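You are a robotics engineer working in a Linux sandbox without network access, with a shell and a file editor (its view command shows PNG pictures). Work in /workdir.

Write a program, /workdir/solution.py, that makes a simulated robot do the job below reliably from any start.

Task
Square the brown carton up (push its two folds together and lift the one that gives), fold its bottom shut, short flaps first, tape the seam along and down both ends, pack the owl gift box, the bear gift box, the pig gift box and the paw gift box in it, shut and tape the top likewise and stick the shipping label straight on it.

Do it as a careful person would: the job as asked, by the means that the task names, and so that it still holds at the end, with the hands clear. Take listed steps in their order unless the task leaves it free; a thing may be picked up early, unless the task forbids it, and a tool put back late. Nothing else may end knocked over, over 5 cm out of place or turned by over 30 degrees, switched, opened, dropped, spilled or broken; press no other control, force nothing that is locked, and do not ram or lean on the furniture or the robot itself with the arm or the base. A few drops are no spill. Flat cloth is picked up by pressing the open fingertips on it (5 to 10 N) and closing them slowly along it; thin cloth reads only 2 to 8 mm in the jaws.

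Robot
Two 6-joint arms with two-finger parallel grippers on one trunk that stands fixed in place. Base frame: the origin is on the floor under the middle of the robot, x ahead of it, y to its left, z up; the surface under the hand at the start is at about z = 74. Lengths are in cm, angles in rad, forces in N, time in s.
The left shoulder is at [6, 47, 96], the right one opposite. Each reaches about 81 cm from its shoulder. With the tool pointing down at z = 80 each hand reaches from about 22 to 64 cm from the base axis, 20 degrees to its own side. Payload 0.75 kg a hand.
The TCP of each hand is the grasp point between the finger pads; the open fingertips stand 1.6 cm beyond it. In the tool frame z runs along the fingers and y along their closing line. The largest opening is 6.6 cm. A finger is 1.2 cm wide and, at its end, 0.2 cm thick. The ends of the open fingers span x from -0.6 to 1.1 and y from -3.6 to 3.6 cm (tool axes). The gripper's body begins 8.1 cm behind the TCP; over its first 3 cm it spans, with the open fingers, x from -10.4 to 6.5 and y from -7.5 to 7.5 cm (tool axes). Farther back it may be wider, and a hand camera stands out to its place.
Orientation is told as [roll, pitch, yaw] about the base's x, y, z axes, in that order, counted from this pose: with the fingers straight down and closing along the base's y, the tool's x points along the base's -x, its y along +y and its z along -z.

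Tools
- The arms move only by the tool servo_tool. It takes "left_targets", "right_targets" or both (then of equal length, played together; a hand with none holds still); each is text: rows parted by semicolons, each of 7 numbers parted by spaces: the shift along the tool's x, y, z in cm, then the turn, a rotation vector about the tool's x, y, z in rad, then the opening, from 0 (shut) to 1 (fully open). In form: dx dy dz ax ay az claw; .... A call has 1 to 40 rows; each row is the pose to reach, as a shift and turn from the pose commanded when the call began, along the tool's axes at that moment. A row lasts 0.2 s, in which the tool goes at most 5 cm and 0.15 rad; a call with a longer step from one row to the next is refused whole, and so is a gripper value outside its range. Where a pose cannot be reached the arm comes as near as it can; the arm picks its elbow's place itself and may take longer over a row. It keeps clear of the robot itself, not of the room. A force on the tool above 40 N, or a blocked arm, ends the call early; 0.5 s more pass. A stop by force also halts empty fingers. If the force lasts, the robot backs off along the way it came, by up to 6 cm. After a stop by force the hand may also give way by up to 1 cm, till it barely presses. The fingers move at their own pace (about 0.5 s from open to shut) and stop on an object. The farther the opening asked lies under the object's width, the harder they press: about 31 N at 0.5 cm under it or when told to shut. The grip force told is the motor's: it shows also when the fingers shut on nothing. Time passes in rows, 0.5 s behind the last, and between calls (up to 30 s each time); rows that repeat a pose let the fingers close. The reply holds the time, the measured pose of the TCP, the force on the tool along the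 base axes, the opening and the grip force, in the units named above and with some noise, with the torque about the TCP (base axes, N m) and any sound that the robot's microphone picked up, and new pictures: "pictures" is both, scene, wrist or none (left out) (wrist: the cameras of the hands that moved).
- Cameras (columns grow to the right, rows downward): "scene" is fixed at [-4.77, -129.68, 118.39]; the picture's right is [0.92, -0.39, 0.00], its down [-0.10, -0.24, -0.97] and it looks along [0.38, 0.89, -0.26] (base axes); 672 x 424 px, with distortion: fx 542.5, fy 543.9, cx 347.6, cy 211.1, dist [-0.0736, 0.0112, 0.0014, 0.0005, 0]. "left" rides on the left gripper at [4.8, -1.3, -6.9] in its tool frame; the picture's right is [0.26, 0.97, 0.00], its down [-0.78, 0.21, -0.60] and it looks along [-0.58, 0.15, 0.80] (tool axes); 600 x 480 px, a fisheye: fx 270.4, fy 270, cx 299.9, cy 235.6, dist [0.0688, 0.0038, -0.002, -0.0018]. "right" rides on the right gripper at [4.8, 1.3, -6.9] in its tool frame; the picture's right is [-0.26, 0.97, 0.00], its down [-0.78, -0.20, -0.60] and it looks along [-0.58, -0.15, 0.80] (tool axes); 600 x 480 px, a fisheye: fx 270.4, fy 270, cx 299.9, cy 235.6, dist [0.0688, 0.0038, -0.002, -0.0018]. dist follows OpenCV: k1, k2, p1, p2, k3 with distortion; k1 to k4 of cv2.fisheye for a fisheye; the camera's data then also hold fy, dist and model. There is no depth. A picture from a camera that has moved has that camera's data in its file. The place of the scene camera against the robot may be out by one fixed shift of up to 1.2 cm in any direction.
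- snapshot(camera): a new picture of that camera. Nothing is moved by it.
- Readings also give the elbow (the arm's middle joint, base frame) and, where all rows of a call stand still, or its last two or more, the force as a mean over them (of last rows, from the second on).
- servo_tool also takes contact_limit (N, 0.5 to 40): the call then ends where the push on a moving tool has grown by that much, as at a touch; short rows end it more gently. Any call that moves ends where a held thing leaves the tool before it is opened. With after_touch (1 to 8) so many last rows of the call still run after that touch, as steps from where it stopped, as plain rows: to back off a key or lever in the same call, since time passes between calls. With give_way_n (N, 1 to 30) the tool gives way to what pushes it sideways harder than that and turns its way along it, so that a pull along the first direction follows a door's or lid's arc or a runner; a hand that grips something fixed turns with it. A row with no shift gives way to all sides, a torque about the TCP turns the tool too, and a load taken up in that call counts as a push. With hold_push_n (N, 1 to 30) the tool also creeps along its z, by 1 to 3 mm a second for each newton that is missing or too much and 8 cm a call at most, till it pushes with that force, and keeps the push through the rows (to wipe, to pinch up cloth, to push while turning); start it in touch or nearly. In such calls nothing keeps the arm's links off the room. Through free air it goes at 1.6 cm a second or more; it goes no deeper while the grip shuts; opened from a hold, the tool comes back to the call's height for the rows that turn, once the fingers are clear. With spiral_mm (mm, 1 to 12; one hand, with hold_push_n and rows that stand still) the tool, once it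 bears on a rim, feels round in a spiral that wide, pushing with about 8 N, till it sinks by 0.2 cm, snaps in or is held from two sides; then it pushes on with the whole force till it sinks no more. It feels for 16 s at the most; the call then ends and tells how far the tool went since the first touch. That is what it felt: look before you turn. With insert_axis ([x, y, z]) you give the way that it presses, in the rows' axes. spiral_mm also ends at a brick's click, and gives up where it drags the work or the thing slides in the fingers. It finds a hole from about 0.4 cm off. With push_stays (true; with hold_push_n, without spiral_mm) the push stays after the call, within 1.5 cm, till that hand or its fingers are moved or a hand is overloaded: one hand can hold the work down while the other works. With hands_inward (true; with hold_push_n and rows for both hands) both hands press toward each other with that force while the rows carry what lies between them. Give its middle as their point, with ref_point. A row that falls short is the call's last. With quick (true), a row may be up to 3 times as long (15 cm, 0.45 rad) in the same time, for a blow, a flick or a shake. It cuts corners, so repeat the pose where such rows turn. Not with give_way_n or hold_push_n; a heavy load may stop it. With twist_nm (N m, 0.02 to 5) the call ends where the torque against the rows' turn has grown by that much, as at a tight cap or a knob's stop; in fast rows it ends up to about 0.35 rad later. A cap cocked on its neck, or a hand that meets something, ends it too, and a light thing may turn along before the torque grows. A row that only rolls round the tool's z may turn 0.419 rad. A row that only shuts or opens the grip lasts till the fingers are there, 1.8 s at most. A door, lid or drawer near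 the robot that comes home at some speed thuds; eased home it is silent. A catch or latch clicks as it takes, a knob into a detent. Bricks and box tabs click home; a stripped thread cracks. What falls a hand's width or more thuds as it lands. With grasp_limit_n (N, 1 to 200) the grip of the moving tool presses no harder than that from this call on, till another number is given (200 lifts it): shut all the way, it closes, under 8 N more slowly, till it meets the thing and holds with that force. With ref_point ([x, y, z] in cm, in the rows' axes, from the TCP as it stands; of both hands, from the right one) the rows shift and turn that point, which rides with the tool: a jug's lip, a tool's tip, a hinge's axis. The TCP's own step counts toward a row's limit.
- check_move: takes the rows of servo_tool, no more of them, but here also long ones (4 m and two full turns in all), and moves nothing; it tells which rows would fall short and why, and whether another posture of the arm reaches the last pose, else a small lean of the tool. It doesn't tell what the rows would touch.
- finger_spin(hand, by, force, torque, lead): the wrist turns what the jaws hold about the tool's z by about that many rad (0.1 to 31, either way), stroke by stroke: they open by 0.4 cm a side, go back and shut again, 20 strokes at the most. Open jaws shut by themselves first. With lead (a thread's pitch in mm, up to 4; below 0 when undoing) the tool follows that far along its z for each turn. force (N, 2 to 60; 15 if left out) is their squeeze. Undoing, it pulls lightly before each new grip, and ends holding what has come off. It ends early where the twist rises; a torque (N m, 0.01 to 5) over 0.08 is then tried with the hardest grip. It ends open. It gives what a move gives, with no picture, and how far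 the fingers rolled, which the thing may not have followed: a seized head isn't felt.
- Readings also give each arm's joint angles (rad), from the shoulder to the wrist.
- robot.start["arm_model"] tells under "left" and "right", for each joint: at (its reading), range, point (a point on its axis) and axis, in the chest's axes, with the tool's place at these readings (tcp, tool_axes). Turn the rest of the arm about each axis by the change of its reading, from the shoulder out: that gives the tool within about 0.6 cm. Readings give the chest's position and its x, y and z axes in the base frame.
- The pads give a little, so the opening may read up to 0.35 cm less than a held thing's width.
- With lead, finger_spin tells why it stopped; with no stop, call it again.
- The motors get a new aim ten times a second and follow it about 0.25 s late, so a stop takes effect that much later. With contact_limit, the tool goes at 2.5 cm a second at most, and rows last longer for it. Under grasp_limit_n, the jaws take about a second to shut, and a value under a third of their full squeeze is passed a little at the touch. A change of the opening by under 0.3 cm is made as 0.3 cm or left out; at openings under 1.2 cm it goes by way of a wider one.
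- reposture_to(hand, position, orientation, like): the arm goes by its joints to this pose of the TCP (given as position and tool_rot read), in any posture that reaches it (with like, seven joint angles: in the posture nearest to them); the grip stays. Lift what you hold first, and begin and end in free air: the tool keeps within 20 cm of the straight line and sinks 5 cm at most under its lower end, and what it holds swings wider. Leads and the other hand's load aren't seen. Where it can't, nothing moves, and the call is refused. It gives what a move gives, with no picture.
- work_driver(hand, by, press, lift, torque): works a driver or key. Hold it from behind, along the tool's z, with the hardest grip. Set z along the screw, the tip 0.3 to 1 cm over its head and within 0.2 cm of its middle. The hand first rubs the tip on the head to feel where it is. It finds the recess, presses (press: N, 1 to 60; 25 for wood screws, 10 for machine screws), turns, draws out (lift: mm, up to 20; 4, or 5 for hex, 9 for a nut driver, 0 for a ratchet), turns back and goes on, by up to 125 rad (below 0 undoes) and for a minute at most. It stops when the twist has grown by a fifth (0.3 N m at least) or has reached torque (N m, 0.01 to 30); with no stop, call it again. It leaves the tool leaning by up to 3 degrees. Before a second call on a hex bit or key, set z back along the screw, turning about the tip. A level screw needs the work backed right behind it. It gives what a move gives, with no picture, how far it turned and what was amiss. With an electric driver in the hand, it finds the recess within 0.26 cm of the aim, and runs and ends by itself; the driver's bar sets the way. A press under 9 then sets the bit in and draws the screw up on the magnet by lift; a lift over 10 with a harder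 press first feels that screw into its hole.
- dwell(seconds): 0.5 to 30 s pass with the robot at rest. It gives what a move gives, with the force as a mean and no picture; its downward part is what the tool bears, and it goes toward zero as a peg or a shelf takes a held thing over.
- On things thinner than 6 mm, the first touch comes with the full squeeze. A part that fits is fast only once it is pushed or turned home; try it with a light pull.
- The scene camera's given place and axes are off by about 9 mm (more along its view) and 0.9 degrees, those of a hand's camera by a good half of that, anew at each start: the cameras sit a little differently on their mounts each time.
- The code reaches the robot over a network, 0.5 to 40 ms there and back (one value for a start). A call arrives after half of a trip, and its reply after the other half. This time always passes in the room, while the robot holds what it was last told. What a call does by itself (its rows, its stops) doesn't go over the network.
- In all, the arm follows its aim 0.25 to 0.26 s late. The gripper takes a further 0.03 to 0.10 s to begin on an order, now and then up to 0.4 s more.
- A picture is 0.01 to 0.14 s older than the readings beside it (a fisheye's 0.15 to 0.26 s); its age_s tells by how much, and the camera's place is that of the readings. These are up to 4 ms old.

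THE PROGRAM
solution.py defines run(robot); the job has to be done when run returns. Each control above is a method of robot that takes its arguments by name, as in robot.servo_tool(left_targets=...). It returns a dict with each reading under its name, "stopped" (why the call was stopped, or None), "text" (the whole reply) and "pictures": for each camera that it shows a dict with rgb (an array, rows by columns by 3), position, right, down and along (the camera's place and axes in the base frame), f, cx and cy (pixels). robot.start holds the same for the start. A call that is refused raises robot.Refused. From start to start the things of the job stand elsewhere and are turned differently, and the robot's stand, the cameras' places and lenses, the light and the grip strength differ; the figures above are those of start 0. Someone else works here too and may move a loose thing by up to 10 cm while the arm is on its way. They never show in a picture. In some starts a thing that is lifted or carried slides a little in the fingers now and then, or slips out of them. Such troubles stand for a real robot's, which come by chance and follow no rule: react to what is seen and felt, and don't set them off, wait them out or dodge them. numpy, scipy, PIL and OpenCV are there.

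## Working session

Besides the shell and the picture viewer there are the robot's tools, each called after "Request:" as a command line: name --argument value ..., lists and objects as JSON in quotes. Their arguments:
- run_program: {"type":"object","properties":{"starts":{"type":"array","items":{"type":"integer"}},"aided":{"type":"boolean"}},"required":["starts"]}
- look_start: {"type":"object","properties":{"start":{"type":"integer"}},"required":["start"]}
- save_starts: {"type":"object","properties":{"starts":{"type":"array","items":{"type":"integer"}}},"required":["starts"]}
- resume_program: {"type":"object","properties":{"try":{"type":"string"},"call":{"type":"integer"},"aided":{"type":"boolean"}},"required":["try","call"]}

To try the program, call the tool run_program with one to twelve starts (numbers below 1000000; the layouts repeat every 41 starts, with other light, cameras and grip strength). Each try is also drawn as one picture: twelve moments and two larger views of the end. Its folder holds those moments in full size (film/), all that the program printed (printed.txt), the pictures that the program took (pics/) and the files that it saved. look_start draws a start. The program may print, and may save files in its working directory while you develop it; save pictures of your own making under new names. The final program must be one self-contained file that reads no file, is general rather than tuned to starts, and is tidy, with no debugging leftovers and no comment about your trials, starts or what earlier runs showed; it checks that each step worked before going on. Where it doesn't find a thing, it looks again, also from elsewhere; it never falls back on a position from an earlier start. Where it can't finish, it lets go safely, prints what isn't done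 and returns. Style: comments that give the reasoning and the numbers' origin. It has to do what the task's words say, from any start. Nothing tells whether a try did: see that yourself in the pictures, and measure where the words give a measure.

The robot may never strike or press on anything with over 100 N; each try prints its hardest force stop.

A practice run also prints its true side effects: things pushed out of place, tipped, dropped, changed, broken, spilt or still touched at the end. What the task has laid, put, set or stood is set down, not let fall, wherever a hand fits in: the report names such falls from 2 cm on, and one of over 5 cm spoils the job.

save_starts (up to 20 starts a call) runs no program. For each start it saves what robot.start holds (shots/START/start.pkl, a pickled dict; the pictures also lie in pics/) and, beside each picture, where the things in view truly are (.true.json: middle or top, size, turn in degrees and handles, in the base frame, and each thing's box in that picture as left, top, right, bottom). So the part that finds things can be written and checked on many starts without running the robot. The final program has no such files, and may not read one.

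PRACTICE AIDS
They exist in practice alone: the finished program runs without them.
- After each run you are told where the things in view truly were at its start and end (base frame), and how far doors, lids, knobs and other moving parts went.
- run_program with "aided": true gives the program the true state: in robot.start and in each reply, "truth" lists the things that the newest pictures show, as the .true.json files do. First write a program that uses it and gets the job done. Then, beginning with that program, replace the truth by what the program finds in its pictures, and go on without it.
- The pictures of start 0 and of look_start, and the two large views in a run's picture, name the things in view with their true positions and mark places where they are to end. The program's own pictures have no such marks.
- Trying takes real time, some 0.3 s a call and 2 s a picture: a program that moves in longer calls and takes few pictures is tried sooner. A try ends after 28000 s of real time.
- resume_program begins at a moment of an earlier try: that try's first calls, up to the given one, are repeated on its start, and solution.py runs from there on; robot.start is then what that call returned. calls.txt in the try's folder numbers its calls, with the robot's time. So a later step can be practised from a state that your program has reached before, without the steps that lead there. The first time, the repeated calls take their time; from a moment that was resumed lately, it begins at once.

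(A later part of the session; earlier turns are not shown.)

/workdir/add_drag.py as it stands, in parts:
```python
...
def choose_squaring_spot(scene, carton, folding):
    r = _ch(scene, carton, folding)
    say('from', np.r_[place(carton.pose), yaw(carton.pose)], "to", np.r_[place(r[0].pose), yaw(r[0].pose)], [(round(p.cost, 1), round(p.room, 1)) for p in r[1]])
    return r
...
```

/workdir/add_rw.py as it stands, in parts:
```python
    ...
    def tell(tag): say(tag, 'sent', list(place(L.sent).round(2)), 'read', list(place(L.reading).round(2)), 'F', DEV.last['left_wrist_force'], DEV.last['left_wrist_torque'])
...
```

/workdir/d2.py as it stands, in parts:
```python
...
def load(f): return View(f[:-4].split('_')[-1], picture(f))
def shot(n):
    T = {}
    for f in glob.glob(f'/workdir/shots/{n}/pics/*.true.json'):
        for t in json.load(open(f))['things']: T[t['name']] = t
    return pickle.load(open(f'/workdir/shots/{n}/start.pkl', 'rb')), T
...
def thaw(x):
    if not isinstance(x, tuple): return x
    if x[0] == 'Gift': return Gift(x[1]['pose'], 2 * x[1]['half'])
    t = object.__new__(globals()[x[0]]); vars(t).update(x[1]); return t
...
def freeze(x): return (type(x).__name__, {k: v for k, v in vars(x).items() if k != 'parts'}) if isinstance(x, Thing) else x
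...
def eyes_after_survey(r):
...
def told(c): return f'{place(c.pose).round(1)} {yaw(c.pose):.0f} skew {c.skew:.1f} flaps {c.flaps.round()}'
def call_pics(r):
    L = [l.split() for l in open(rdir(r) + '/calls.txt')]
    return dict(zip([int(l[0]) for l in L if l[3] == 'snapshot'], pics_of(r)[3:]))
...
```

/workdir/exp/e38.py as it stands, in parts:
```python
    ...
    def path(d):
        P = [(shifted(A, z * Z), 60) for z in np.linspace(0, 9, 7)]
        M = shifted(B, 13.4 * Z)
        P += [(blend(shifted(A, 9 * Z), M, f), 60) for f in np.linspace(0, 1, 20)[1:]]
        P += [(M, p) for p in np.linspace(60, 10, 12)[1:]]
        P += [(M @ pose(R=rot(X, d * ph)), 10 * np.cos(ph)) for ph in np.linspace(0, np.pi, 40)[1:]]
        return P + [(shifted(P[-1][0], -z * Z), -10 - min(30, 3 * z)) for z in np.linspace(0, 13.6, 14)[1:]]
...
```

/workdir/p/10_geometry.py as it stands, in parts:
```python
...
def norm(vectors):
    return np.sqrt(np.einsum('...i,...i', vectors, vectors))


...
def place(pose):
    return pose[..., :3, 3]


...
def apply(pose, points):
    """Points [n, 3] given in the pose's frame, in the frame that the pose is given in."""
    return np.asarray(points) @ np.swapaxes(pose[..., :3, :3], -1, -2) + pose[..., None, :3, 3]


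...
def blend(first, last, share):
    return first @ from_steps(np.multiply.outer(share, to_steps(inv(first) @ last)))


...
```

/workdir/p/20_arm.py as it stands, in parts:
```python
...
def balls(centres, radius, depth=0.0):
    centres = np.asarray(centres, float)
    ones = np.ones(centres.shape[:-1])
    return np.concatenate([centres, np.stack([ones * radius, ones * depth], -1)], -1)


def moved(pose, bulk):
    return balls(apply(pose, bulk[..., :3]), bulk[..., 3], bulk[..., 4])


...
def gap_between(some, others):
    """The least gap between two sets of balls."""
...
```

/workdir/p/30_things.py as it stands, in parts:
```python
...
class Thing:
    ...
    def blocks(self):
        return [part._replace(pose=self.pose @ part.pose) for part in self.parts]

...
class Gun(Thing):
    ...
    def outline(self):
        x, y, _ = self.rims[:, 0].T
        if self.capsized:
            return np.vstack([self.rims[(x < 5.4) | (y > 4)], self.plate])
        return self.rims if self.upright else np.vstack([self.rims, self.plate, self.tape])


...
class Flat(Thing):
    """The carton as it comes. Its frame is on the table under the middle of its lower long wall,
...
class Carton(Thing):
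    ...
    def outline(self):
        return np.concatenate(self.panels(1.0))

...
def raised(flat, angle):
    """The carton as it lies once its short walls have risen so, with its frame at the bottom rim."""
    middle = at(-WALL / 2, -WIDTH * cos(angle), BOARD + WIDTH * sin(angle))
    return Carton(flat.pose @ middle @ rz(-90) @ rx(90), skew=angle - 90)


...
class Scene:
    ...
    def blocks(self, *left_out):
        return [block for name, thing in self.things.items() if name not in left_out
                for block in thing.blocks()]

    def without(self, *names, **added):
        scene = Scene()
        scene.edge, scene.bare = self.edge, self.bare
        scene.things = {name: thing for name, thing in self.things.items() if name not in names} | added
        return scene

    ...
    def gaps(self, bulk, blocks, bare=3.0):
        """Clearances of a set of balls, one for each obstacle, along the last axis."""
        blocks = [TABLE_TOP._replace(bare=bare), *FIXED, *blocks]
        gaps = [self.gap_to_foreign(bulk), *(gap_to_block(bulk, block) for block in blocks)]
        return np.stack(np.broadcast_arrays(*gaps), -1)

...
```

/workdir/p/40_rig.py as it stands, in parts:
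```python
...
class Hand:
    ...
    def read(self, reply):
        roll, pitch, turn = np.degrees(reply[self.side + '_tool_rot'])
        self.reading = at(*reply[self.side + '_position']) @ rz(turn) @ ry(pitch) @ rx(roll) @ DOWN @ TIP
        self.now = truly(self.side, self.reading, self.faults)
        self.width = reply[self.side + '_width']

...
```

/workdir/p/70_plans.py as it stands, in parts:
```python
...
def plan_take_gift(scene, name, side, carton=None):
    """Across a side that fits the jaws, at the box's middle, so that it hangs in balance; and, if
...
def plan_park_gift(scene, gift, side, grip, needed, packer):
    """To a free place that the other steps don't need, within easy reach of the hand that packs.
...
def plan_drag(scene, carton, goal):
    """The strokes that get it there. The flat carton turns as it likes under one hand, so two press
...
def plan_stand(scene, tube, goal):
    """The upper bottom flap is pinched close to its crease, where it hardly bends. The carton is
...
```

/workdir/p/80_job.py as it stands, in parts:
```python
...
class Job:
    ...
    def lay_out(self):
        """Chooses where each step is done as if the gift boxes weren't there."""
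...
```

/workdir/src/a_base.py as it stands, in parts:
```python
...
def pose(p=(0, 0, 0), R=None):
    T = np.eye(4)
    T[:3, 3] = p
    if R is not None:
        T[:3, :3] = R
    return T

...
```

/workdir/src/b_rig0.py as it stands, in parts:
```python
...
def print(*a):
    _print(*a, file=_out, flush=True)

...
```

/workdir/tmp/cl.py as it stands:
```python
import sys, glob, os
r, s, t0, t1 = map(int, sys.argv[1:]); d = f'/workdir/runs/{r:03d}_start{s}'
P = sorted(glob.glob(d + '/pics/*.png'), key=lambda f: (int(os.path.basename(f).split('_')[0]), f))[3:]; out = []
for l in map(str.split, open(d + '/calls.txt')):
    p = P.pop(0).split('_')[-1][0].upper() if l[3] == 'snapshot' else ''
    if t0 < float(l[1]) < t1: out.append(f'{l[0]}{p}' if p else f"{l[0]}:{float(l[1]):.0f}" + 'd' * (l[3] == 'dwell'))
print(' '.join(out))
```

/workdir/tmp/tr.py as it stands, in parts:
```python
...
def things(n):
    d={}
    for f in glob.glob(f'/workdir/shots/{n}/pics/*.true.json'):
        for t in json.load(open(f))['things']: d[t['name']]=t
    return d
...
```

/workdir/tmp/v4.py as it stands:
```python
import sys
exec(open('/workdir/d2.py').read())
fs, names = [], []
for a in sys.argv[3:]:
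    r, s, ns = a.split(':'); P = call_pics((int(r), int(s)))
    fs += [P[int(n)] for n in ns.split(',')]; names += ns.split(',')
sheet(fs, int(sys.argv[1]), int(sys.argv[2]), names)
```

Request:
resume_program --try "146_start244" --call 157

```text
start 244: the program crashed; ended at 328 s after 0 calls; force stops 1, the hardest at 40 N; side effects: none; picture: runs/151_start244/film.png
truly, at the start (base frame, cm): brown carton middle [42.9, -5.1, 74.2], turned -94.0 degrees; owl gift box middle [40.4, 34.2, 76.1], turned -168.0 degrees; brown carton inside top [38.5, -4.8, 82.3], turned -94.0 degrees; bear gift box middle [26.9, 42.2, 75.6], turned 137.0 degrees; pig gift box middle [35.4, 16.5, 75.7], turned 41.0 degrees; paw gift box middle [24.4, 5.3, 75.4], turned 46.0 degrees; shipping label middle [50.6, 19.5, 81.5], turned -85.0 degrees; brown carton left bottom flap middle [34.4, -1.5, 74.8], turned to 0.0 degrees (shut 90.0, open 0.0); brown carton front bottom flap middle [33.8, -4.5, 74.2], turned to 0.0 degrees (shut 90.0, open 0.0); brown carton left wall middle [43.1, -2.1, 74.8], turned to 2.0 degrees (shut 90.0, open 0.0); brown carton back bottom flap middle [32.7, -20.5, 75.1], turned to 0.0 degrees (shut 90.0, open 0.0); brown carton back wall middle [41.9, -21.1, 75.1], turned to 178.0 degrees (shut 90.0, open 0.0); brown carton left top flap middle [51.9, -2.7, 74.8], turned to 0.0 degrees (shut 90.0, open 0.0); brown carton front top flap middle [52.1, -5.8, 74.2], turned to 0.0 degrees (shut 90.0, open 0.0); brown carton right bottom flap middle [32.9, -23.5, 74.5], turned to -0.0 degrees (shut 90.0, open 0.0); label feeder middle [53.2, 19.7, 77.7], turned -85.0 degrees
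truly, at the end (base frame, cm): brown carton middle [33.9, 3.8, 74.2], turned -85.0 degrees; owl gift box middle [40.4, 34.2, 76.1], turned -168.0 degrees; brown carton inside top [29.4, 3.4, 82.3], turned -85.0 degrees; bear gift box middle [26.9, 42.2, 75.6], turned 137.0 degrees; pig gift box middle [54.4, 36.0, 75.7], turned 50.0 degrees; paw gift box middle [62.2, 41.8, 75.4], turned 90.0 degrees; shipping label middle [50.6, 19.5, 81.5], turned -85.0 degrees; brown carton right wall middle [35.5, -15.1, 74.5], turned to 2.0 degrees (shut 90.0, open 0.0); brown carton left wall middle [33.6, 6.8, 74.8], turned to 2.0 degrees (shut 90.0, open 0.0); brown carton back wall middle [35.3, -12.1, 75.1], turned to 178.0 degrees (shut 90.0, open 0.0); brown carton right bottom flap middle [26.8, -15.9, 74.5], turned to -0.0 degrees (shut 90.0, open 0.0); brown carton left top flap middle [42.3, 7.6, 74.8], turned to 0.0 degrees (shut 90.0, open 0.0); brown carton left bottom flap middle [24.9, 6.1, 74.8], turned to 0.0 degrees (shut 90.0, open 0.0); brown carton back top flap middle [44.4, -11.3, 75.1], turned to 0.0 degrees (shut 90.0, open 0.0); brown carton back bottom flap middle [26.2, -12.9, 75.1], turned to 0.0 degrees (shut 90.0, open 0.0); red tape gun middle [41.2, -38.6, 76.9], turned -8.0 degrees
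truly, parts that move: brown carton left bottom flap turns from 90 (shut) to 0 (open) degrees: 0 at the start, 0 to 0 on the way, 0 at the end; brown carton front bottom flap turns from 90 (shut) to 0 (open) degrees: 0 at the start, 0 to 0 on the way, 0 at the end; brown carton left wall turns from 90 (shut) to 0 (open) degrees: 2 at the start, 2 to 2 on the way, 2 at the end; brown carton back bottom flap turns from 90 (shut) to 0 (open) degrees: 0 at the start, 0 to 0 on the way, 0 at the end; brown carton back wall turns from 90 (shut) to 0 (open) degrees: 178 at the start, 178 to 178 on the way, 178 at the end; brown carton left top flap turns from 90 (shut) to 0 (open) degrees: 0 at the start, 0 to 0 on the way, 0 at the end; brown carton front top flap turns from 90 (shut) to 0 (open) degrees: 0 at the start, 0 to 0 on the way, 0 at the end; brown carton right bottom flap turns from 90 (shut) to 0 (open) degrees: -0 at the start, -0 to -0 on the way, -0 at the end
Traceback (most recent call last):
  File "solution.py", line 6, in run
    print([np.degrees(j['range']).round() for j in S['arm_model']['left']['joints']] if 'arm_model' in S else '', file=o)
                                                   ~~~~~~~~~~~~~~~~~~~~~~^^^^^^^^^^
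KeyError: 'joints'
```

```bash
cd /workdir; cat runs/151_start244/out.txt
```

```text
left [34.46, 17.92, 76.01] [0.733, 0.019, -3.002] [-0.4, -0.2, 0.5] [-0.05, 0.03, -0.02] 0.0 [ 31.1  30.2   0.  129.3 105.9  32.  118.6]
right [35.66, -24.3, 75.76] [0.578, -0.014, -0.234] [1.1, 1.0, -1.3] [0.0, -0.01, -0.02] 0.0 [ 24.3  25.9   0.  132.5  91.3  25.2 -49. ]
['stopped', 'text', 't', 'chest position', 'chest axes', 'stops so far', 'stopped in row 4 (left hand)', 'pictures', 'arm_model'] t: 327.9
left_position: [34.46, 17.92, 76.01]
left_tool_rot: [0.733, 0.019, -3.002]
left_wrist_force: [-0.4, -0.2, 0.5]
left_wrist_torque: [-0.05, 0.03, -0.02]
left_width: 0.0
left_finger_force: 0.1
left_joint angles: [0.543, 0.527, 0.0, 2.257, 1.848, 0.559, 2.07]
left_elbow: [23.32, 36.49, 118.9]
r
```

```bash
cd /workdir; export OMP_NUM_THREADS=1 OPENBLAS_NUM_THREADS=1; python3 tmp/cl.py 146 244 560 3000
```

```text
246:561 247:563 248:564d 249R 250S 251:576 252:585 253:586d 254L 255R 256S 257:588 258:590 259:592 260:594 261:596 262:597 263:599 264:601d 265:604 266:608 267:616 268:618 269:619d 270R 271S 272:630 273:634 274:635d 275L 276R 277S 278:637 279:639 280:641 281:643 282:645 283:646 284:649 285:654 286:657 287:662 288:664 289:668 290:673 291:689d 292:694 293:695 294:698 295:699 296:700d 297R 298S 299:732 300:734 301:736d 302L 303S 304:741 305:742d 306L 307S 308:749d 309:752 310:755 311:756d 312R 313S 314:781d 315:784 316:786d 317:788d 318:791d 319:793d 320:795d 321:797d 322:799d 323:802
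```

```bash
cd /workdir; export OMP_NUM_THREADS=1 OPENBLAS_NUM_THREADS=1; python3 tmp/v4.py 3 560 146:244:297,298,302,306,312,313
```

```text
(no output)
```

View /workdir/tmp/a.png

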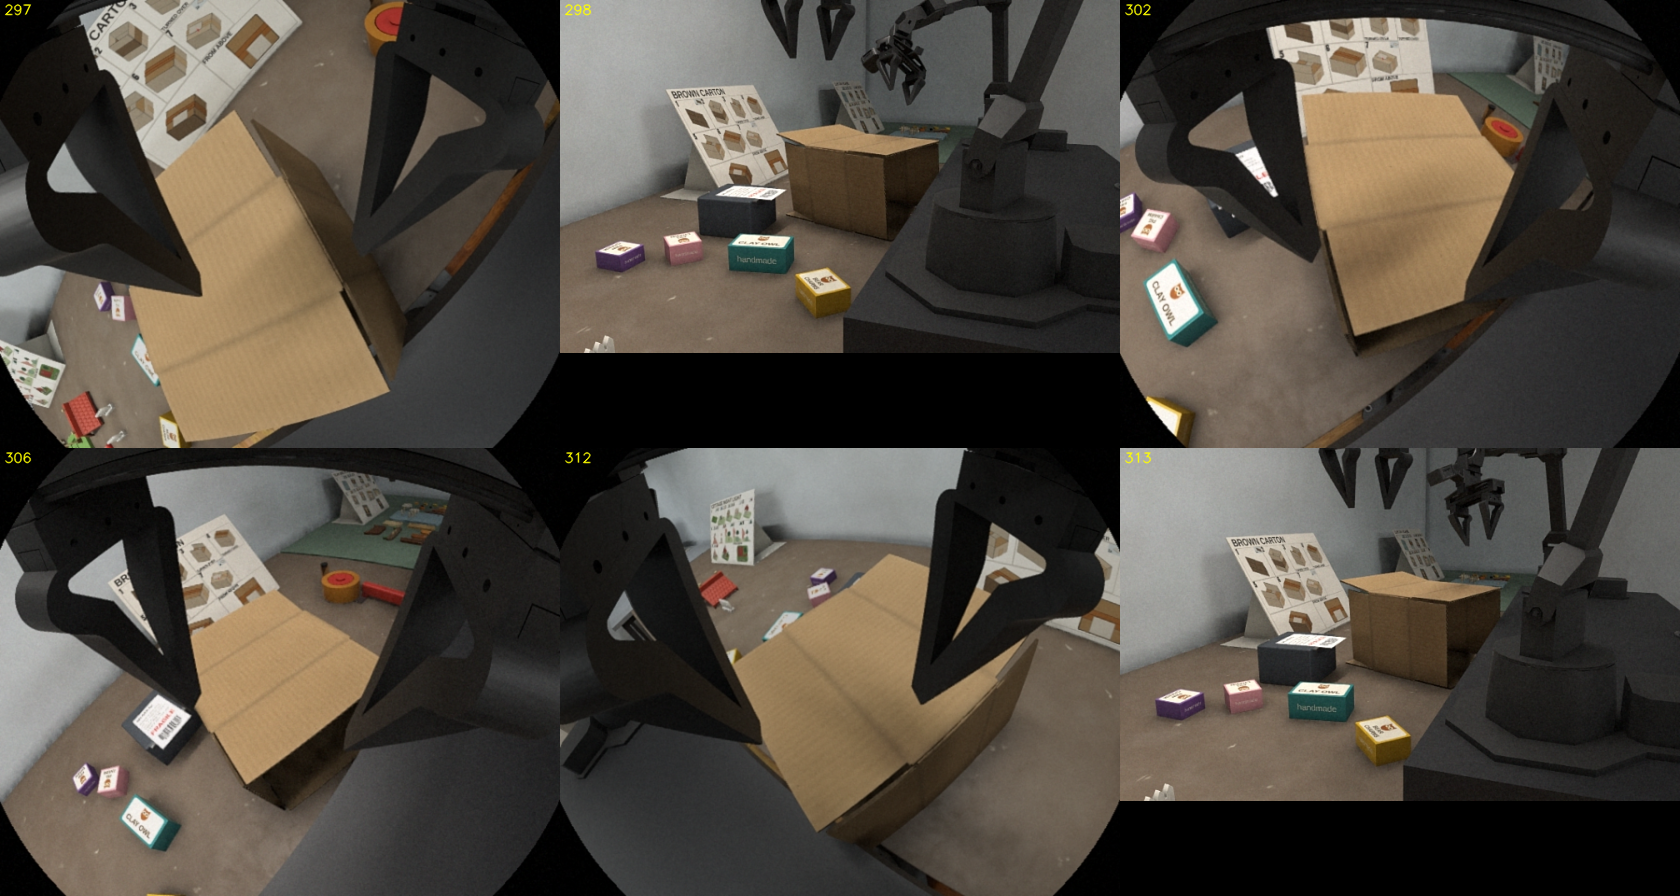

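```bash
cd /workdir; sed -n 160,182p d2.py; grep -n "def find" -A42 p/60_eyes.py; grep -n "def glance" -A32 p/60_eyes.py
```

```text
    def put(s, pose): h = rig.hands[s]; h.reading = pose; h.now = h.aim = truly(s, pose, h.faults)
    for s, f in zip(SIDES, fs): put(s, load(f).pose @ inv(mount[s]))
    fs = fs[3:]
    def snapshot(camera):
        f = next(f for f in fs if f.endswith(camera + '.png')); fs.remove(f)
        if camera in SIDES: put(camera, load(f).pose @ inv(mount[camera]))
        return {'pictures': {camera: picture(f)}}
    rig.robot.snapshot = snapshot; rig.wait = lambda s: 0; rig.travel = lambda *a: 0; rig.rest = lambda *ss: [put(s, REST[s]) for s in ss]
    if hook: hook(E)
    E.survey(); return E

def eyes_after_survey(r):
    f = f'/workdir/tmp/eyes{r[0]}_{r[1]}.pkl'
    if not os.path.exists(f):
        E = replay_survey(r)
        pickle.dump((E.mounts, E.casts, {s: h.faults for s, h in E.rig.hands.items()}, {k: freeze(v) for k, v in E.scene.things.items()}, E.scene.edge, E.scene.bare), open(f, 'wb'))
    S = shot(0)[0]; rig = Rig(SimpleNamespace(start=S), Scene()); E = Eyes(rig)
    mount = {s: inv(rig.hands[s].reading) @ View(s, S['pictures'][s]).pose for s in SIDES}
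    E.mounts, E.casts, faults, things, E.scene.edge, E.scene.bare = pickle.load(open(f, 'rb'))
    E.scene.things.update({k: thaw(v) for k, v in things.items()})
    for s in SIDES: rig.hands[s].faults = faults[s]
    rig.wait = lambda s: 0
    def put(s, pose): h = rig.hands[s]; h.reading = pose; h.now = h.aim = truly(s, pose, h.faults)
190:    def find(self, name, side, distance=26, slope=65, or_else=()):
191-        """Goes to look at a thing; where it isn't found, from farther off and from elsewhere."""
192-        target = self.scene.things[name].middle
193-        self.rig.rest(OTHER[side])
194-        azimuth = None
195-        for farther, turn in ((0, 50), (8, -100), (12, 50), (16, 0)):
196-            azimuth = self.aim(side, target, distance + farther, slope, azimuth) + turn
197-            if self.glance(name, side, 'scene', or_else=or_else, within=18 + farther):
198-                return self.scene.things[name]
199-        raise Trouble(f'the {name} is not found')
200-
201-    def grip_on(self, side, name, thing, *cameras):
202-        """Sees how a thing sits in the fingers. Returns the hand's pose in the thing's frame."""
203-        self.rig.wait(0.5)
204-        hand, views = self.rig.hands[side], [self.view(camera) for camera in cameras]
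205-        pads, guess = hand.now @ inv(PAD), Guess(0.6, thing.but(pose=hand.now @ inv(hand.load.grip)))
206-        for swivel in (0, -12, 12, -24, 24, -36, 36):
207-            if guess.merit < 0.85:
208-                held = thing.but(pose=pads @ ry(swivel) @ PAD @ inv(hand.load.grip))
209-                guess = best_of(guess, self.tried(views, name, held, IN_HAND, pads))
210-        hand.hold(thing, inv(guess.thing.pose) @ hand.now)
211-        return hand.load.grip
212-
213-    def roller_aside(self, gun):
214-        """How far the roller is across the seam from where it is thought to be. The left camera
215-        has both before it while that hand holds the flaps."""
216-        self.rig.wait(0.5)
217-        roller, across = gun.pose @ at(*Gun.ROLLER), self.scene.things['carton'].pose[:3, 1]
218-        merit, seen = self.tried([self.view(LEFT)], 'gun', gun, ROLLING, roller)
219-        return place(seen.pose @ at(*Gun.ROLLER) - roller) @ across * (merit > 0.45)  # end on, it shows few edges
220-
221-    def sees_paint(self, name, side):
222-        """Whether a thing's colour is still where it was."""
223-        self.rig.wait(0.5)
224-        view, thing = self.view(side), self.scene.things[name]
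225-        return shown(view, self.mask(view, name), thing, thing.pose) > 0.55
226-
227-    def sees_tape(self, side, end):
228-        """The taped share of the way from 3 cm down that end well onto the seam. Tape makes the blue
229-        0.4 to 0.6 weaker than it is 5.5 cm to either side, except farther off, where it glares."""
230-        pose = self.scene.things['carton'].pose
231-        self.rig.rest(OTHER[side])
232-        self.aim(side, place(pose @ at(8 * end)), 24, 45, yaw(pose) + 90 + 90 * end)
--
277:    def find_casts(self):
278-        """Each camera's colour cast is told by the table. The carton is the yellowest third of it."""
279-        ground, seen = lattice(range(30, 60), range(-62, 30), [TABLE]), {}
280-        for view in self.views:
281-            pixels = view.project(ground)
282-            seen.setdefault(view.camera, []).extend(
283-                view.sample(view.colour, pixels)[view.sample(view.clear, pixels) > 0.9])
284-        for camera, colours in seen.items():
285-            self.casts[camera] = np.median(sorted(colours, key=lambda c: c[1])[len(colours) // 3:], 0)
286-
287-    def still_view(self, side):
288-        self.rig.wait(0.5)
289-        self.views.append(self.view(side))
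290-        return self.views[-1]
291-
292-    def calibrate(self):
293-        """Finds each thing in each picture by itself, and then the faults that make all pictures
294-        agree best. Outlines that stay far off count less and less."""
295-        things, sights = self.scene.things, {}
296-        for view, (name, thing) in itertools.product(self.views, things.items()):
297-            merit, thing = self.searched(view, name, thing, ASKEW, *around(thing, 6, 10))
298-            if merit > 0.65:
299-                sights.setdefault(view, {})[name] = Sight(view, view.pose, thing, self.scene.blocks(name))
300-        doubts = {**dict.fromkeys(things, ON_TABLE * (4, 4, 1, 1, 1, 2)),
301-                  **{(camera, 'mount'): doubt for camera, doubt in MOUNT.items()},
302-                  **{(side, 'faults'): FAULTS for side in SIDES},
303-                  **{view: PLAY[view.camera] for view in self.views}}
304-        spreads = np.concatenate(list(doubts.values()))
305-        index = dict(zip(doubts, np.split(np.arange(len(spreads)), np.cumsum(list(map(len, doubts.values()))))))
306-
307-        def changes(values):
308-            return {key: (spreads * values)[i] for key, i in index.items()}
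309-
310-        def fitted(name, changed):
311-            return things[name].varied(changed[name], at(*place(things[name].pose)))
312-
313-        def misfits(view, changed):
314-            pose = self.true_camera(view, changed)
315-            return np.concatenate([sight.shifts(pose, fitted(name, changed)) for name, sight in sights[view].items()])
316-
317-        values = 0 * spreads
318-        for pixels in (60, 20, 8, 4, 3):
319-            weight, pull = np.eye(len(values)), -values
161:    def glance(self, name, *cameras, or_else=(), within=16):
162-        """Finds a thing anew from where the cameras are, also if someone has moved it. `or_else`
163-        are other shapes that it may have, such as the one it had before a step."""
164-        guises = [expected(thing) for thing in (self.scene.things[name], *or_else)]
165-        self.rig.wait(0.5)  # pictures are up to 0.3 s old
166-        views = [self.view(camera) for camera in cameras]
167-        for view, hand in itertools.product(views, self.rig.hands.values()):
168-            load = moved(hand.now, hand.load.bulk)
169-            view.clear &= ~view.covered_by(balls(load[:, :3], load[:, 3] + 0.5))
170-        guess, *others = (self.checked(views, name, *guise) for guise in guises)
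171-        guess = best_of(guess, *(other._replace(merit=other.merit - 0.06) for other in others))
172-        for (thing, doubt), view in itertools.product(guises, views):
173-            if guess.merit < thing.SURE:
174-                alone = best_of(self.tried([view], name, thing, doubt),
175-                                self.searched(view, name, thing, doubt, *around(thing, within, thing.PERIOD / 2)))
176-                guess = best_of(guess, self.checked(views, name, alone.thing, doubt))
177-                if view is views[0]:  # from the others it may be hidden by something foreign
178-                    guess = best_of(guess, alone._replace(merit=alone.merit - 0.15))
179-        if guess.merit > 0.7:
180-            self.scene.things[name] = guess.thing
181-        return guess.merit > 0.7
182-
183-    def aim(self, side, target, distance, slope, azimuth=None):
184-        plan = plan_look(self.scene, self.rig.hands[side], self.rig.hands[OTHER[side]].bulk(),
185-                         target, distance, slope, azimuth)
186-        if plan.room > 0.5:
187-            self.rig.travel(side, plan.path[0], 1.0)
188-        return plan.choice.azimuth
189-
190-    def find(self, name, side, distance=26, slope=65, or_else=()):
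191-        """Goes to look at a thing; where it isn't found, from farther off and from elsewhere."""
192-        target = self.scene.things[name].middle
193-        self.rig.rest(OTHER[side])
```

```bash
cd /workdir; export OMP_NUM_THREADS=1 OPENBLAS_NUM_THREADS=1; python3 tmp/cl.py 146 239 140 3000; ls runs/146_start239; grep -n "def _why\|_why" -B2 -A12 truth.py | sed -n 1,40p
```

```text
84:140 85:141d 86L 87:177 88:178d 89L 90S 91:180 92:181d 93L 94:184 95:187 96:189 97:194 98:195d 99L 100:197 101:198 102:200 103:202 104:203d 105L 106S 107:205 108:206d 109L 110:209 111:212 112:214 113:218 114:219d 115L 116:221 117:223 118:225 119:226 120:227d 121L 122S 123:229 124:230d 125L 126:232d 127:236 128:237 129:238d 130L 131S 132:240 133:241d 134L 135:245 136:248 137:250 138:252 139:253d 140L 141:256 142:257 143:258 144:261 145:262d 146L 147S 148:264 149:265d 150L 151:268 152:271 153:273 154:276d 155:279
calls.txt
film
film.png
pics
printed.txt
solution.py
66-            r.append((gap_to_itself(p.swept, load).min(), 'self')); g = gap_between(p.swept, beside); r.append((g.min(), f'beside@{g.argmin()}'))
67-            return min(r)
68:        p.choice._why = why; p.choice._name = name
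69-    return plans
70-Scene.ranked = ranked
71-def tell(p, opts=True):
72:    r, w = p.choice._why()
73-    return f"{p.choice._name}/{p.side[0]} {p.room:.1f} {w if r < p.room + .01 else 'other'}" + (' ' + ' '.join(f'{k[:4]}={v:g}' for k, v in vars(p.choice).items() if k[0] != '_') if opts else '')
```

View /workdir/runs/146_start239/film.png

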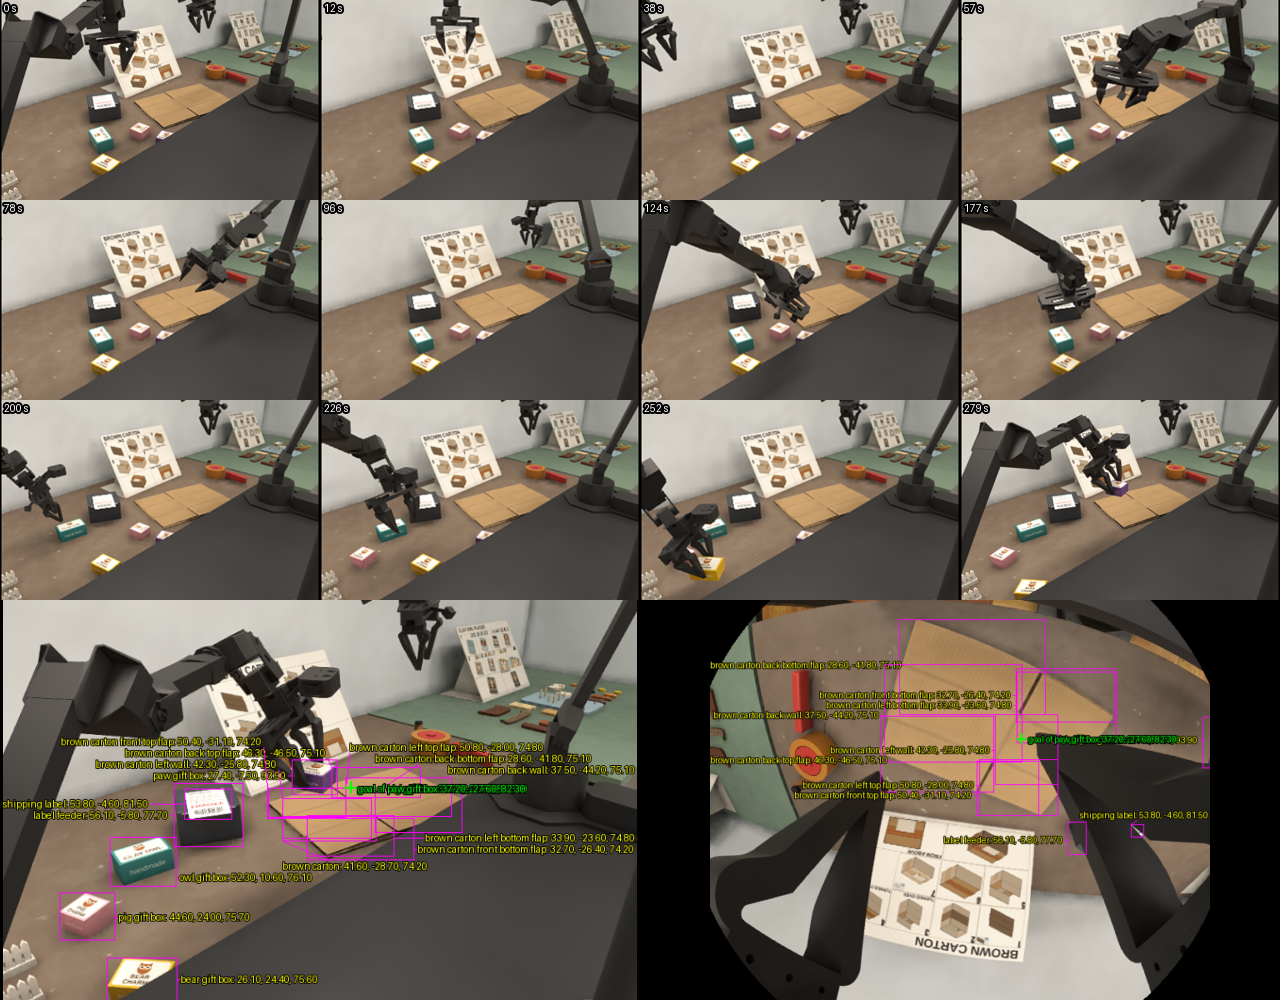

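```bash
cd /workdir; export OMP_NUM_THREADS=1 OPENBLAS_NUM_THREADS=1; cat > tmp/jb.py <<'E'
exec(open('/workdir/d2.py').read())
def job_of(r, n):
    E = eyes_after_survey((r, n)); f = f'/workdir/tmp/job{r}_{n}.pkl'
    job = Job(SimpleNamespace(Refused=KeyError, start=shot(0)[0])); job.things.update(E.scene.things); job.scene.edge, job.scene.bare = E.scene.edge, E.scene.bare
    if not os.path.exists(f):
        job.eyes.survey = lambda: 0; job.lay_out(); pickle.dump({k: freeze(getattr(job, k)) for k in ('folding', 'taping', 'packing', 'packer', 'needed')}, open(f, 'wb'))
    for k, v in pickle.load(open(f, 'rb')).items(): setattr(job, k, thaw(v))
    return job
E
cat > tmp/k1.py <<'E'
exec(open('/workdir/tmp/jb.py').read())
import time
job = job_of(146, 239); T = job.things; print({k: np.r_[place(t.pose), yaw(t.pose)].round(1) for k, t in T.items()}, job.packer, told(job.packing))
for n, p in (('owl', (52.3, 10.6)), ('pig', (44.6, 24)), ('bear', (26.1, 24.4))): T[n].pose[:2, 3] = p
for side in SIDES:
    p = plan_take_gift(job.scene, 'paw', side); print(tell(p), p.cost)
p = plan_take_gift(job.scene, 'paw', LEFT); gift = T.pop('paw'); grip = inv(gift.pose) @ p.path[-1]
t = time.time(); plan = plan_park_gift(job.scene.without(later=job.packing), gift, LEFT, grip, job.needed, job.packer); print(time.time() - t)
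print(tell(plan), plan.cost, place(plan.path[-1]))
sc = job.scene.without(later=job.packing); radius = norm(gift.half[:2])
for y in range(42, -52, -3):
    s = ''
    for x in range(22, 64, 2):
        th = balls(vec(x, y, 75.4)[None], radius); f = sc.gaps(th, sc.blocks()).min(); n = gap_between(th, job.needed)
        s += ' #' if f < 1 else ' n' if n < 1 else '%2d' % min(f, n, 9)
    print('%4d' % y, s)
E
python3 tmp/k1.py
```

```text
Traceback (most recent call last):
  File "/workdir/tmp/k1.py", line 3, in <module>
    job = job_of(146, 239); T = job.things; print({k: np.r_[place(t.pose), yaw(t.pose)].round(1) for k, t in T.items()}, job.packer, told(job.packing))
  File "<string>", line 3, in job_of
  File "<string>", line 174, in eyes_after_survey
  File "<string>", line 169, in replay_survey
  File "/workdir/p/60_eyes.py", line 267, in survey
    self.still_view(side)
    ~~~~~~~~~~~~~~~^^^^^^
  File "/workdir/p/60_eyes.py", line 289, in still_view
    self.views.append(self.view(side))
                      ~~~~~~~~~^^^^^^
  File "/workdir/p/60_eyes.py", line 83, in view
    picture = self.rig.robot.snapshot(camera=camera)['pictures'][camera]
              ~~~~~~~~~~~~~~~~~~~~~~~^^^^^^^^^^^^^^^
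  File "<string>", line 164, in snapshot
StopIteration
```

```bash
cd /workdir; python3 tmp/cl.py 146 239 0 141 | tr ' ' '\n' | grep -v : | tr '\n' ' '; sed -n 240,276p p/60_eyes.py; sed -n 152,160p d2.py; ls tmp/eyes*
```

```text
2R 3S 7L 10L 14R 17R 20R 24L 27L 31R 34R 37R 40R 43R 46R 49R 52R 55R 58R 62L 65L 68L 71L 74L 77L 80L 83L 
    def survey(self):
        """Finds the things, and calibrates the robot by seeing them from many postures."""
        shapes = {'carton': Flat(at(z=TABLE)), 'gun': Gun(at(z=TABLE + Gun.HEIGHT)),
                  'feeder': Feeder(at(z=TABLE + Feeder.HEIGHT)),
                  **{name: Gift(at(z=TABLE + size[2] / 2), size) for name, size in GIFT_SIZES.items()}}
        self.views = [self.view(camera) for camera in (LEFT, RIGHT, 'scene')]
        looks = map(self.look_down, lattice((40, 52, 30), (36, 18, -2, -26, -55), [TABLE]))
        first = self.views[:2] + list(itertools.islice(looks, 5))
        self.find_casts()
        guesses = {name: [] for name in shapes}
        for count, view in enumerate(itertools.chain(first, looks), 1):
            for name, shape in shapes.items():
                turns = np.arange(0, shape.PERIOD, 10) - shape.PERIOD / 2
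                guesses[name].append(self.searched(view, name, shape, ON_TABLE, range(20, 72), range(-85, 45), turns))
            if count >= len(first):
                best = {name: self.most_backed(name, guesses[name]) for name in shapes}
                missing = [name for name, guess in best.items() if guess.merit < 0.95 - count / 60]
                if not missing:
                    break
        expect(not missing, 'not found: ' + ', '.join(missing))
        self.scene.things.update({name: guess.thing for name, guess in best.items()})
        map_table(self.scene, self.views)
        for side in (RIGHT, LEFT):
            self.rig.rest(OTHER[side])
            for pose in plan_tour(self.scene, side, self.rig.hands[OTHER[side]].bulk(), self.rig.random):
                self.rig.travel(side, pose, 1.0)
                self.still_view(side)
        self.calibrate()
        map_table(self.scene, self.views)

    def look_down(self, spot):
        side = RIGHT if spot[1] < 0 else LEFT
        self.rig.rest(OTHER[side])
        self.aim(side, spot, 40, 80)
        return self.still_view(side)

    job.things.update({k: thaw(v) for k, v in S['things'].items()}); job.scene.edge, job.scene.bare = S['map']
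    for k, v in S['job'].items(): setattr(job, k, thaw(v))
    return job
def pics_of(r): return sorted(glob.glob(rdir(r) + '/pics/*.png'), key=lambda f: (int(os.path.basename(f).split('_')[0]), f))
def replay_survey(r, hook=None):
    """the survey of a final-build try, from its pictures alone"""
    S = shot(0)[0]; rig = Rig(SimpleNamespace(start=S), Scene()); E = Eyes(rig); fs = pics_of(r)
    mount = {s: inv(rig.hands[s].reading) @ View(s, S['pictures'][s]).pose for s in SIDES}
    def put(s, pose): h = rig.hands[s]; h.reading = pose; h.now = h.aim = truly(s, pose, h.faults)
tmp/eyes106_40.pkl
tmp/eyes106_65.pkl
tmp/eyes106_66.pkl
tmp/eyes106_68.pkl
tmp/eyes106_69.pkl
tmp/eyes106_71.pkl
tmp/eyes106_72.pkl
tmp/eyes108_101.pkl
tmp/eyes108_111.pkl
tmp/eyes108_57.pkl
tmp/eyes108_73.pkl
tmp/eyes108_74.pkl
tmp/eyes108_75.pkl
tmp/eyes108_76.pkl
tmp/eyes108_79.pkl
tmp/eyes116_117.pkl
tmp/eyes116_120.pkl
tmp/eyes116_139.pkl
tmp/eyes116_152.pkl
tmp/eyes121_208.pkl
tmp/eyes121_212.pkl
tmp/eyes128_214.pkl
tmp/eyes128_215.pkl
tmp/eyes133_225.pkl
tmp/eyes146_241.pkl
tmp/eyes146_244.pkl
```

```bash
cd /workdir; export OMP_NUM_THREADS=1 OPENBLAS_NUM_THREADS=1; python3 - <<'E'
s = open('d2.py').read()
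s = s.replace("f = next(f for f in fs if f.endswith(camera + '.png')); fs.remove(f)", "g = [f for f in fs if f.endswith(camera + '.png')]; f = g[0]\n        if len(g) > 1: fs.remove(f)")
open('d2.py', 'w').write(s)
E
cat > tmp/k2.py <<'E'
exec(open('/workdir/tmp/jb.py').read())
job = job_of(146, 244); T = job.things
for g in ('pig', 'paw'): del T[g]
for a in (80, 90):
  for x, y, w in ((32.8, 3.1, -17), (33, 3, -10), (33, 6, -25)):
    T['carton'] = raised(Flat(at(x, y, TABLE) @ rz(w)), a)
    p = plan_stand(job.scene, T['carton'], job.folding); print(tell(p), p.cost)
job = job_of(146, 241); T = job.things
for g in GIFT_SIZES: del T[g]
print(place(T['feeder'].pose), yaw(T['feeder'].pose))
for pose in (T['carton'].pose, at(34.6, -9.9, TABLE) @ rz(-16.4)):
    c = T['carton'] = Flat(pose); spot, plans = choose_squaring_spot(job.scene, c, job.folding)
    print(place(pose), yaw(pose), '->', place(spot.pose), yaw(spot.pose), [tell(p, 0) for p in plans])
    for st in plan_drag(job.scene, c, spot):
        end = st[0].path[-1] @ inv(st[0].path[0]) @ pose
        tr = blend(pose, end, np.linspace(0, 1, 13)); print(len(st), place(end), job.scene.gaps(moved(tr, c.bulk), job.scene.blocks('carton'))[:, 6:].min(1).round(1)); pose = end
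E
python3 tmp/k1.py > tmp/k1.txt 2>&1 & python3 tmp/k2.py; wait; cat tmp/k1.txt
```

```text
stand/r 1.1 rail-bench@1 roll=180 lean=-20 shor=2.2 turn=0 lift=9 14.97535727489587
stand/r 0.9 reach@4 roll=180 lean=-10 shor=0.8 turn=0 lift=9 9.736712834478068
stand/r -2.5 q2@0 roll=180 lean=-20 shor=2.2 turn=0 lift=9 114.99099730148863
stand/r 1.2 rail-bench@1 roll=180 lean=-20 shor=2.2 turn=0 lift=9 13.535029413885976
stand/r 1.2 other roll=180 lean=-10 shor=0.8 turn=0 lift=3 8.858540979854377
stand/r -2.5 q2@0 roll=0 lean=-20 shor=0.8 turn=0 lift=9 115.70650755845502
[45.95  3.29 81.49] -8.255810949561866
[ 45.73 -19.17  74.06] 8.668764554597008 -> [ 32.4  -22.09  74.06] -3.331247959158347 ['square/l 0.9 other', 'square/r 1.6 finger-table@1', 'stand/r 1.4 rail-bench@1', 'stroke/r 1.9 other', 'stroke/l 2.3 q2@4', 'stroke/r 0.2 other']
1 [ 30.73 -22.17  74.06] [1.8 2.  2.  1.9 1.9 1.8 1.9 1.7 1.7 1.6 1.6 1.5 1.5]
2 [ 32.4  -22.09  74.06] [1.5 1.2 0.9 0.7 0.6 0.6 0.6 0.6 0.6 0.6 0.6 0.6 0.7]
[34.6 -9.9 74. ] -16.4 -> [32.96 -6.6  74.  ] -4.3999999999999995 ['square/l 1.2 finger-table@1', 'square/r 1.6 finger-table@1', 'stand/r 1.3 rail-bench@1', 'stroke/l 2.1 reach@0', 'stroke/r 1.8 other']
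2 [32.96 -6.6  74.  ] [-0.8 -1.2 -1.5 -1.2 -0.8 -0.5 -0.1  0.2  0.6  0.9  1.2  1.4  1.7]
{'carton': array([ 40.8, -29.1,  74. , -14.7]), 'gun': array([ 35.7, -75.4,  76.9,  -8.6]), 'feeder': array([ 48.1,  -2.3,  81.4, -27.8]), 'owl': array([ 39.4,   6.2,  76.1, -13.7]), 'bear': array([27.4, 12.5, 75.6, 11.5]), 'pig': array([ 34.1,  -6.5,  75.7, -80.9]), 'paw': array([ 24.9,  -9.8,  75.4, -68.3])} left [32.   4.  84.3] 95 skew 0.0 flaps [-20. -20. -45. -45.]
take_gift/l 2.3 finger-table@2 azim=270 lean=28 tilt=12 alon=0 2.25
take_gift/r 2.0 self azim=270 lean=28 tilt=0 alon=0 0.0
0.4833049774169922
park_gift/l 0.7 q2@1 spot=920 turn=20 50.177065865776 [60.17  3.81 74.97]
  42  # # # # # # # # # # # # # # # # # # # # #
  39  # # # # # # # # # # # # # # # # # # # # #
  36  # # # # # # # # # # # # # # # # # # # # #
  33  # # # # # # # # # # # # # # # # # # # # #
  30  # # # # # # # # # # # # # # # # # # # # #
  27  # # # # # # # # # # # # # # # # # # # # #
  24  # # # # # # # # # # # # # # # # # # # # #
  21  # # # # # # # n # # # # # # # # # # # # #
  18  # # # # # # # # # # # # # # # # # # # # #
  15  # # # # # # # # # # # # # # # # # # # # #
  12  # # # # # # # # # # # # # # # # # # # # #
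   9  # # # # n n n # # # # # # # # # # # # # #
   6  # # # # n n n # # # # # # # # # # # # # #
   3  # # # # n n n # # # # # n 1 # # # # # # 1
   0  # # # # n n n # # # # # n # # # # # # # #
  -3  # # # # # # # # # # # # n # # # # # # # #
  -6  # # # # # # # # # # # # # # # # # # # # #
  -9  # # # # # # # # # # # # # # # # # # # # #
 -12  # # # # # # # # n n n n # # # # # # # # #
 -15  # n n # # # # # # # # # # # # # # # # # #
 -18  # n # # # # # # # # # # # # # # # # # # #
 -21  # n # # # # # # # # # # # # # # # # # # #
 -24  # # # # # # # # # # # # # # # # # # # # #
 -27  # # # # # # # # # # # # # # # # # # # # #
 -30  # # # # # # # # # # # # # # # # # # # # #
 -33  # # # # # # # # # # # # # # # # # # # # #
 -36  # # # # # # # # # # # # # # # # # # # # #
 -39  # # # # # # # # # # # # # # # # # # # # #
 -42  # # # # # # # # # # # # # # # # # n # # #
 -45  # # # # # # # # # # # # # # # # # 1 # # #
 -48  # # # # # # # # # # # # # # # # # 1 # # #
 -51  # # # # # # # # # # # # # # # # 1 1 # # #
```

```bash
cd /workdir; export OMP_NUM_THREADS=1 OPENBLAS_NUM_THREADS=1; grep -n "def map_table" -A42 p/60_eyes.py; cat > tmp/k3.py <<'E'
exec(open('/workdir/d2.py').read())
ims = []
for r in ((146, 239), (108, 75), (146, 241), (146, 244)):
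    E = eyes_after_survey(r); b = E.scene.bare
    im = cv2.applyColorMap(np.clip(128 + 12 * b, 0, 255).astype(np.uint8), cv2.COLORMAP_VIRIDIS); im[b <= 0] //= 3
    for n, t in E.scene.things.items():
        for p in apply(t.pose, t.outline[:, 0]): im[int((p[0] - 10) * 2), int((p[1] + 95) * 2)] = (0, 0, 255)
    im[::20, 10::20] = 255; im[:, 190] = (255, 0, 0)
    ims.append(cv2.resize(im[::-1, ::-1], None, fx=2, fy=2, interpolation=0))
top = np.vstack([np.hstack(ims[:2]), np.hstack(ims[2:])])
P = call_pics((146, 239)); row = np.hstack([cv2.resize(cv2.imread(P[c]), (440, 352)) for c in (7, 10, 24)])
cv2.imwrite('tmp/a.png', np.vstack([top, row]))
E
python3 tmp/k3.py
```

```text
(no output)
```

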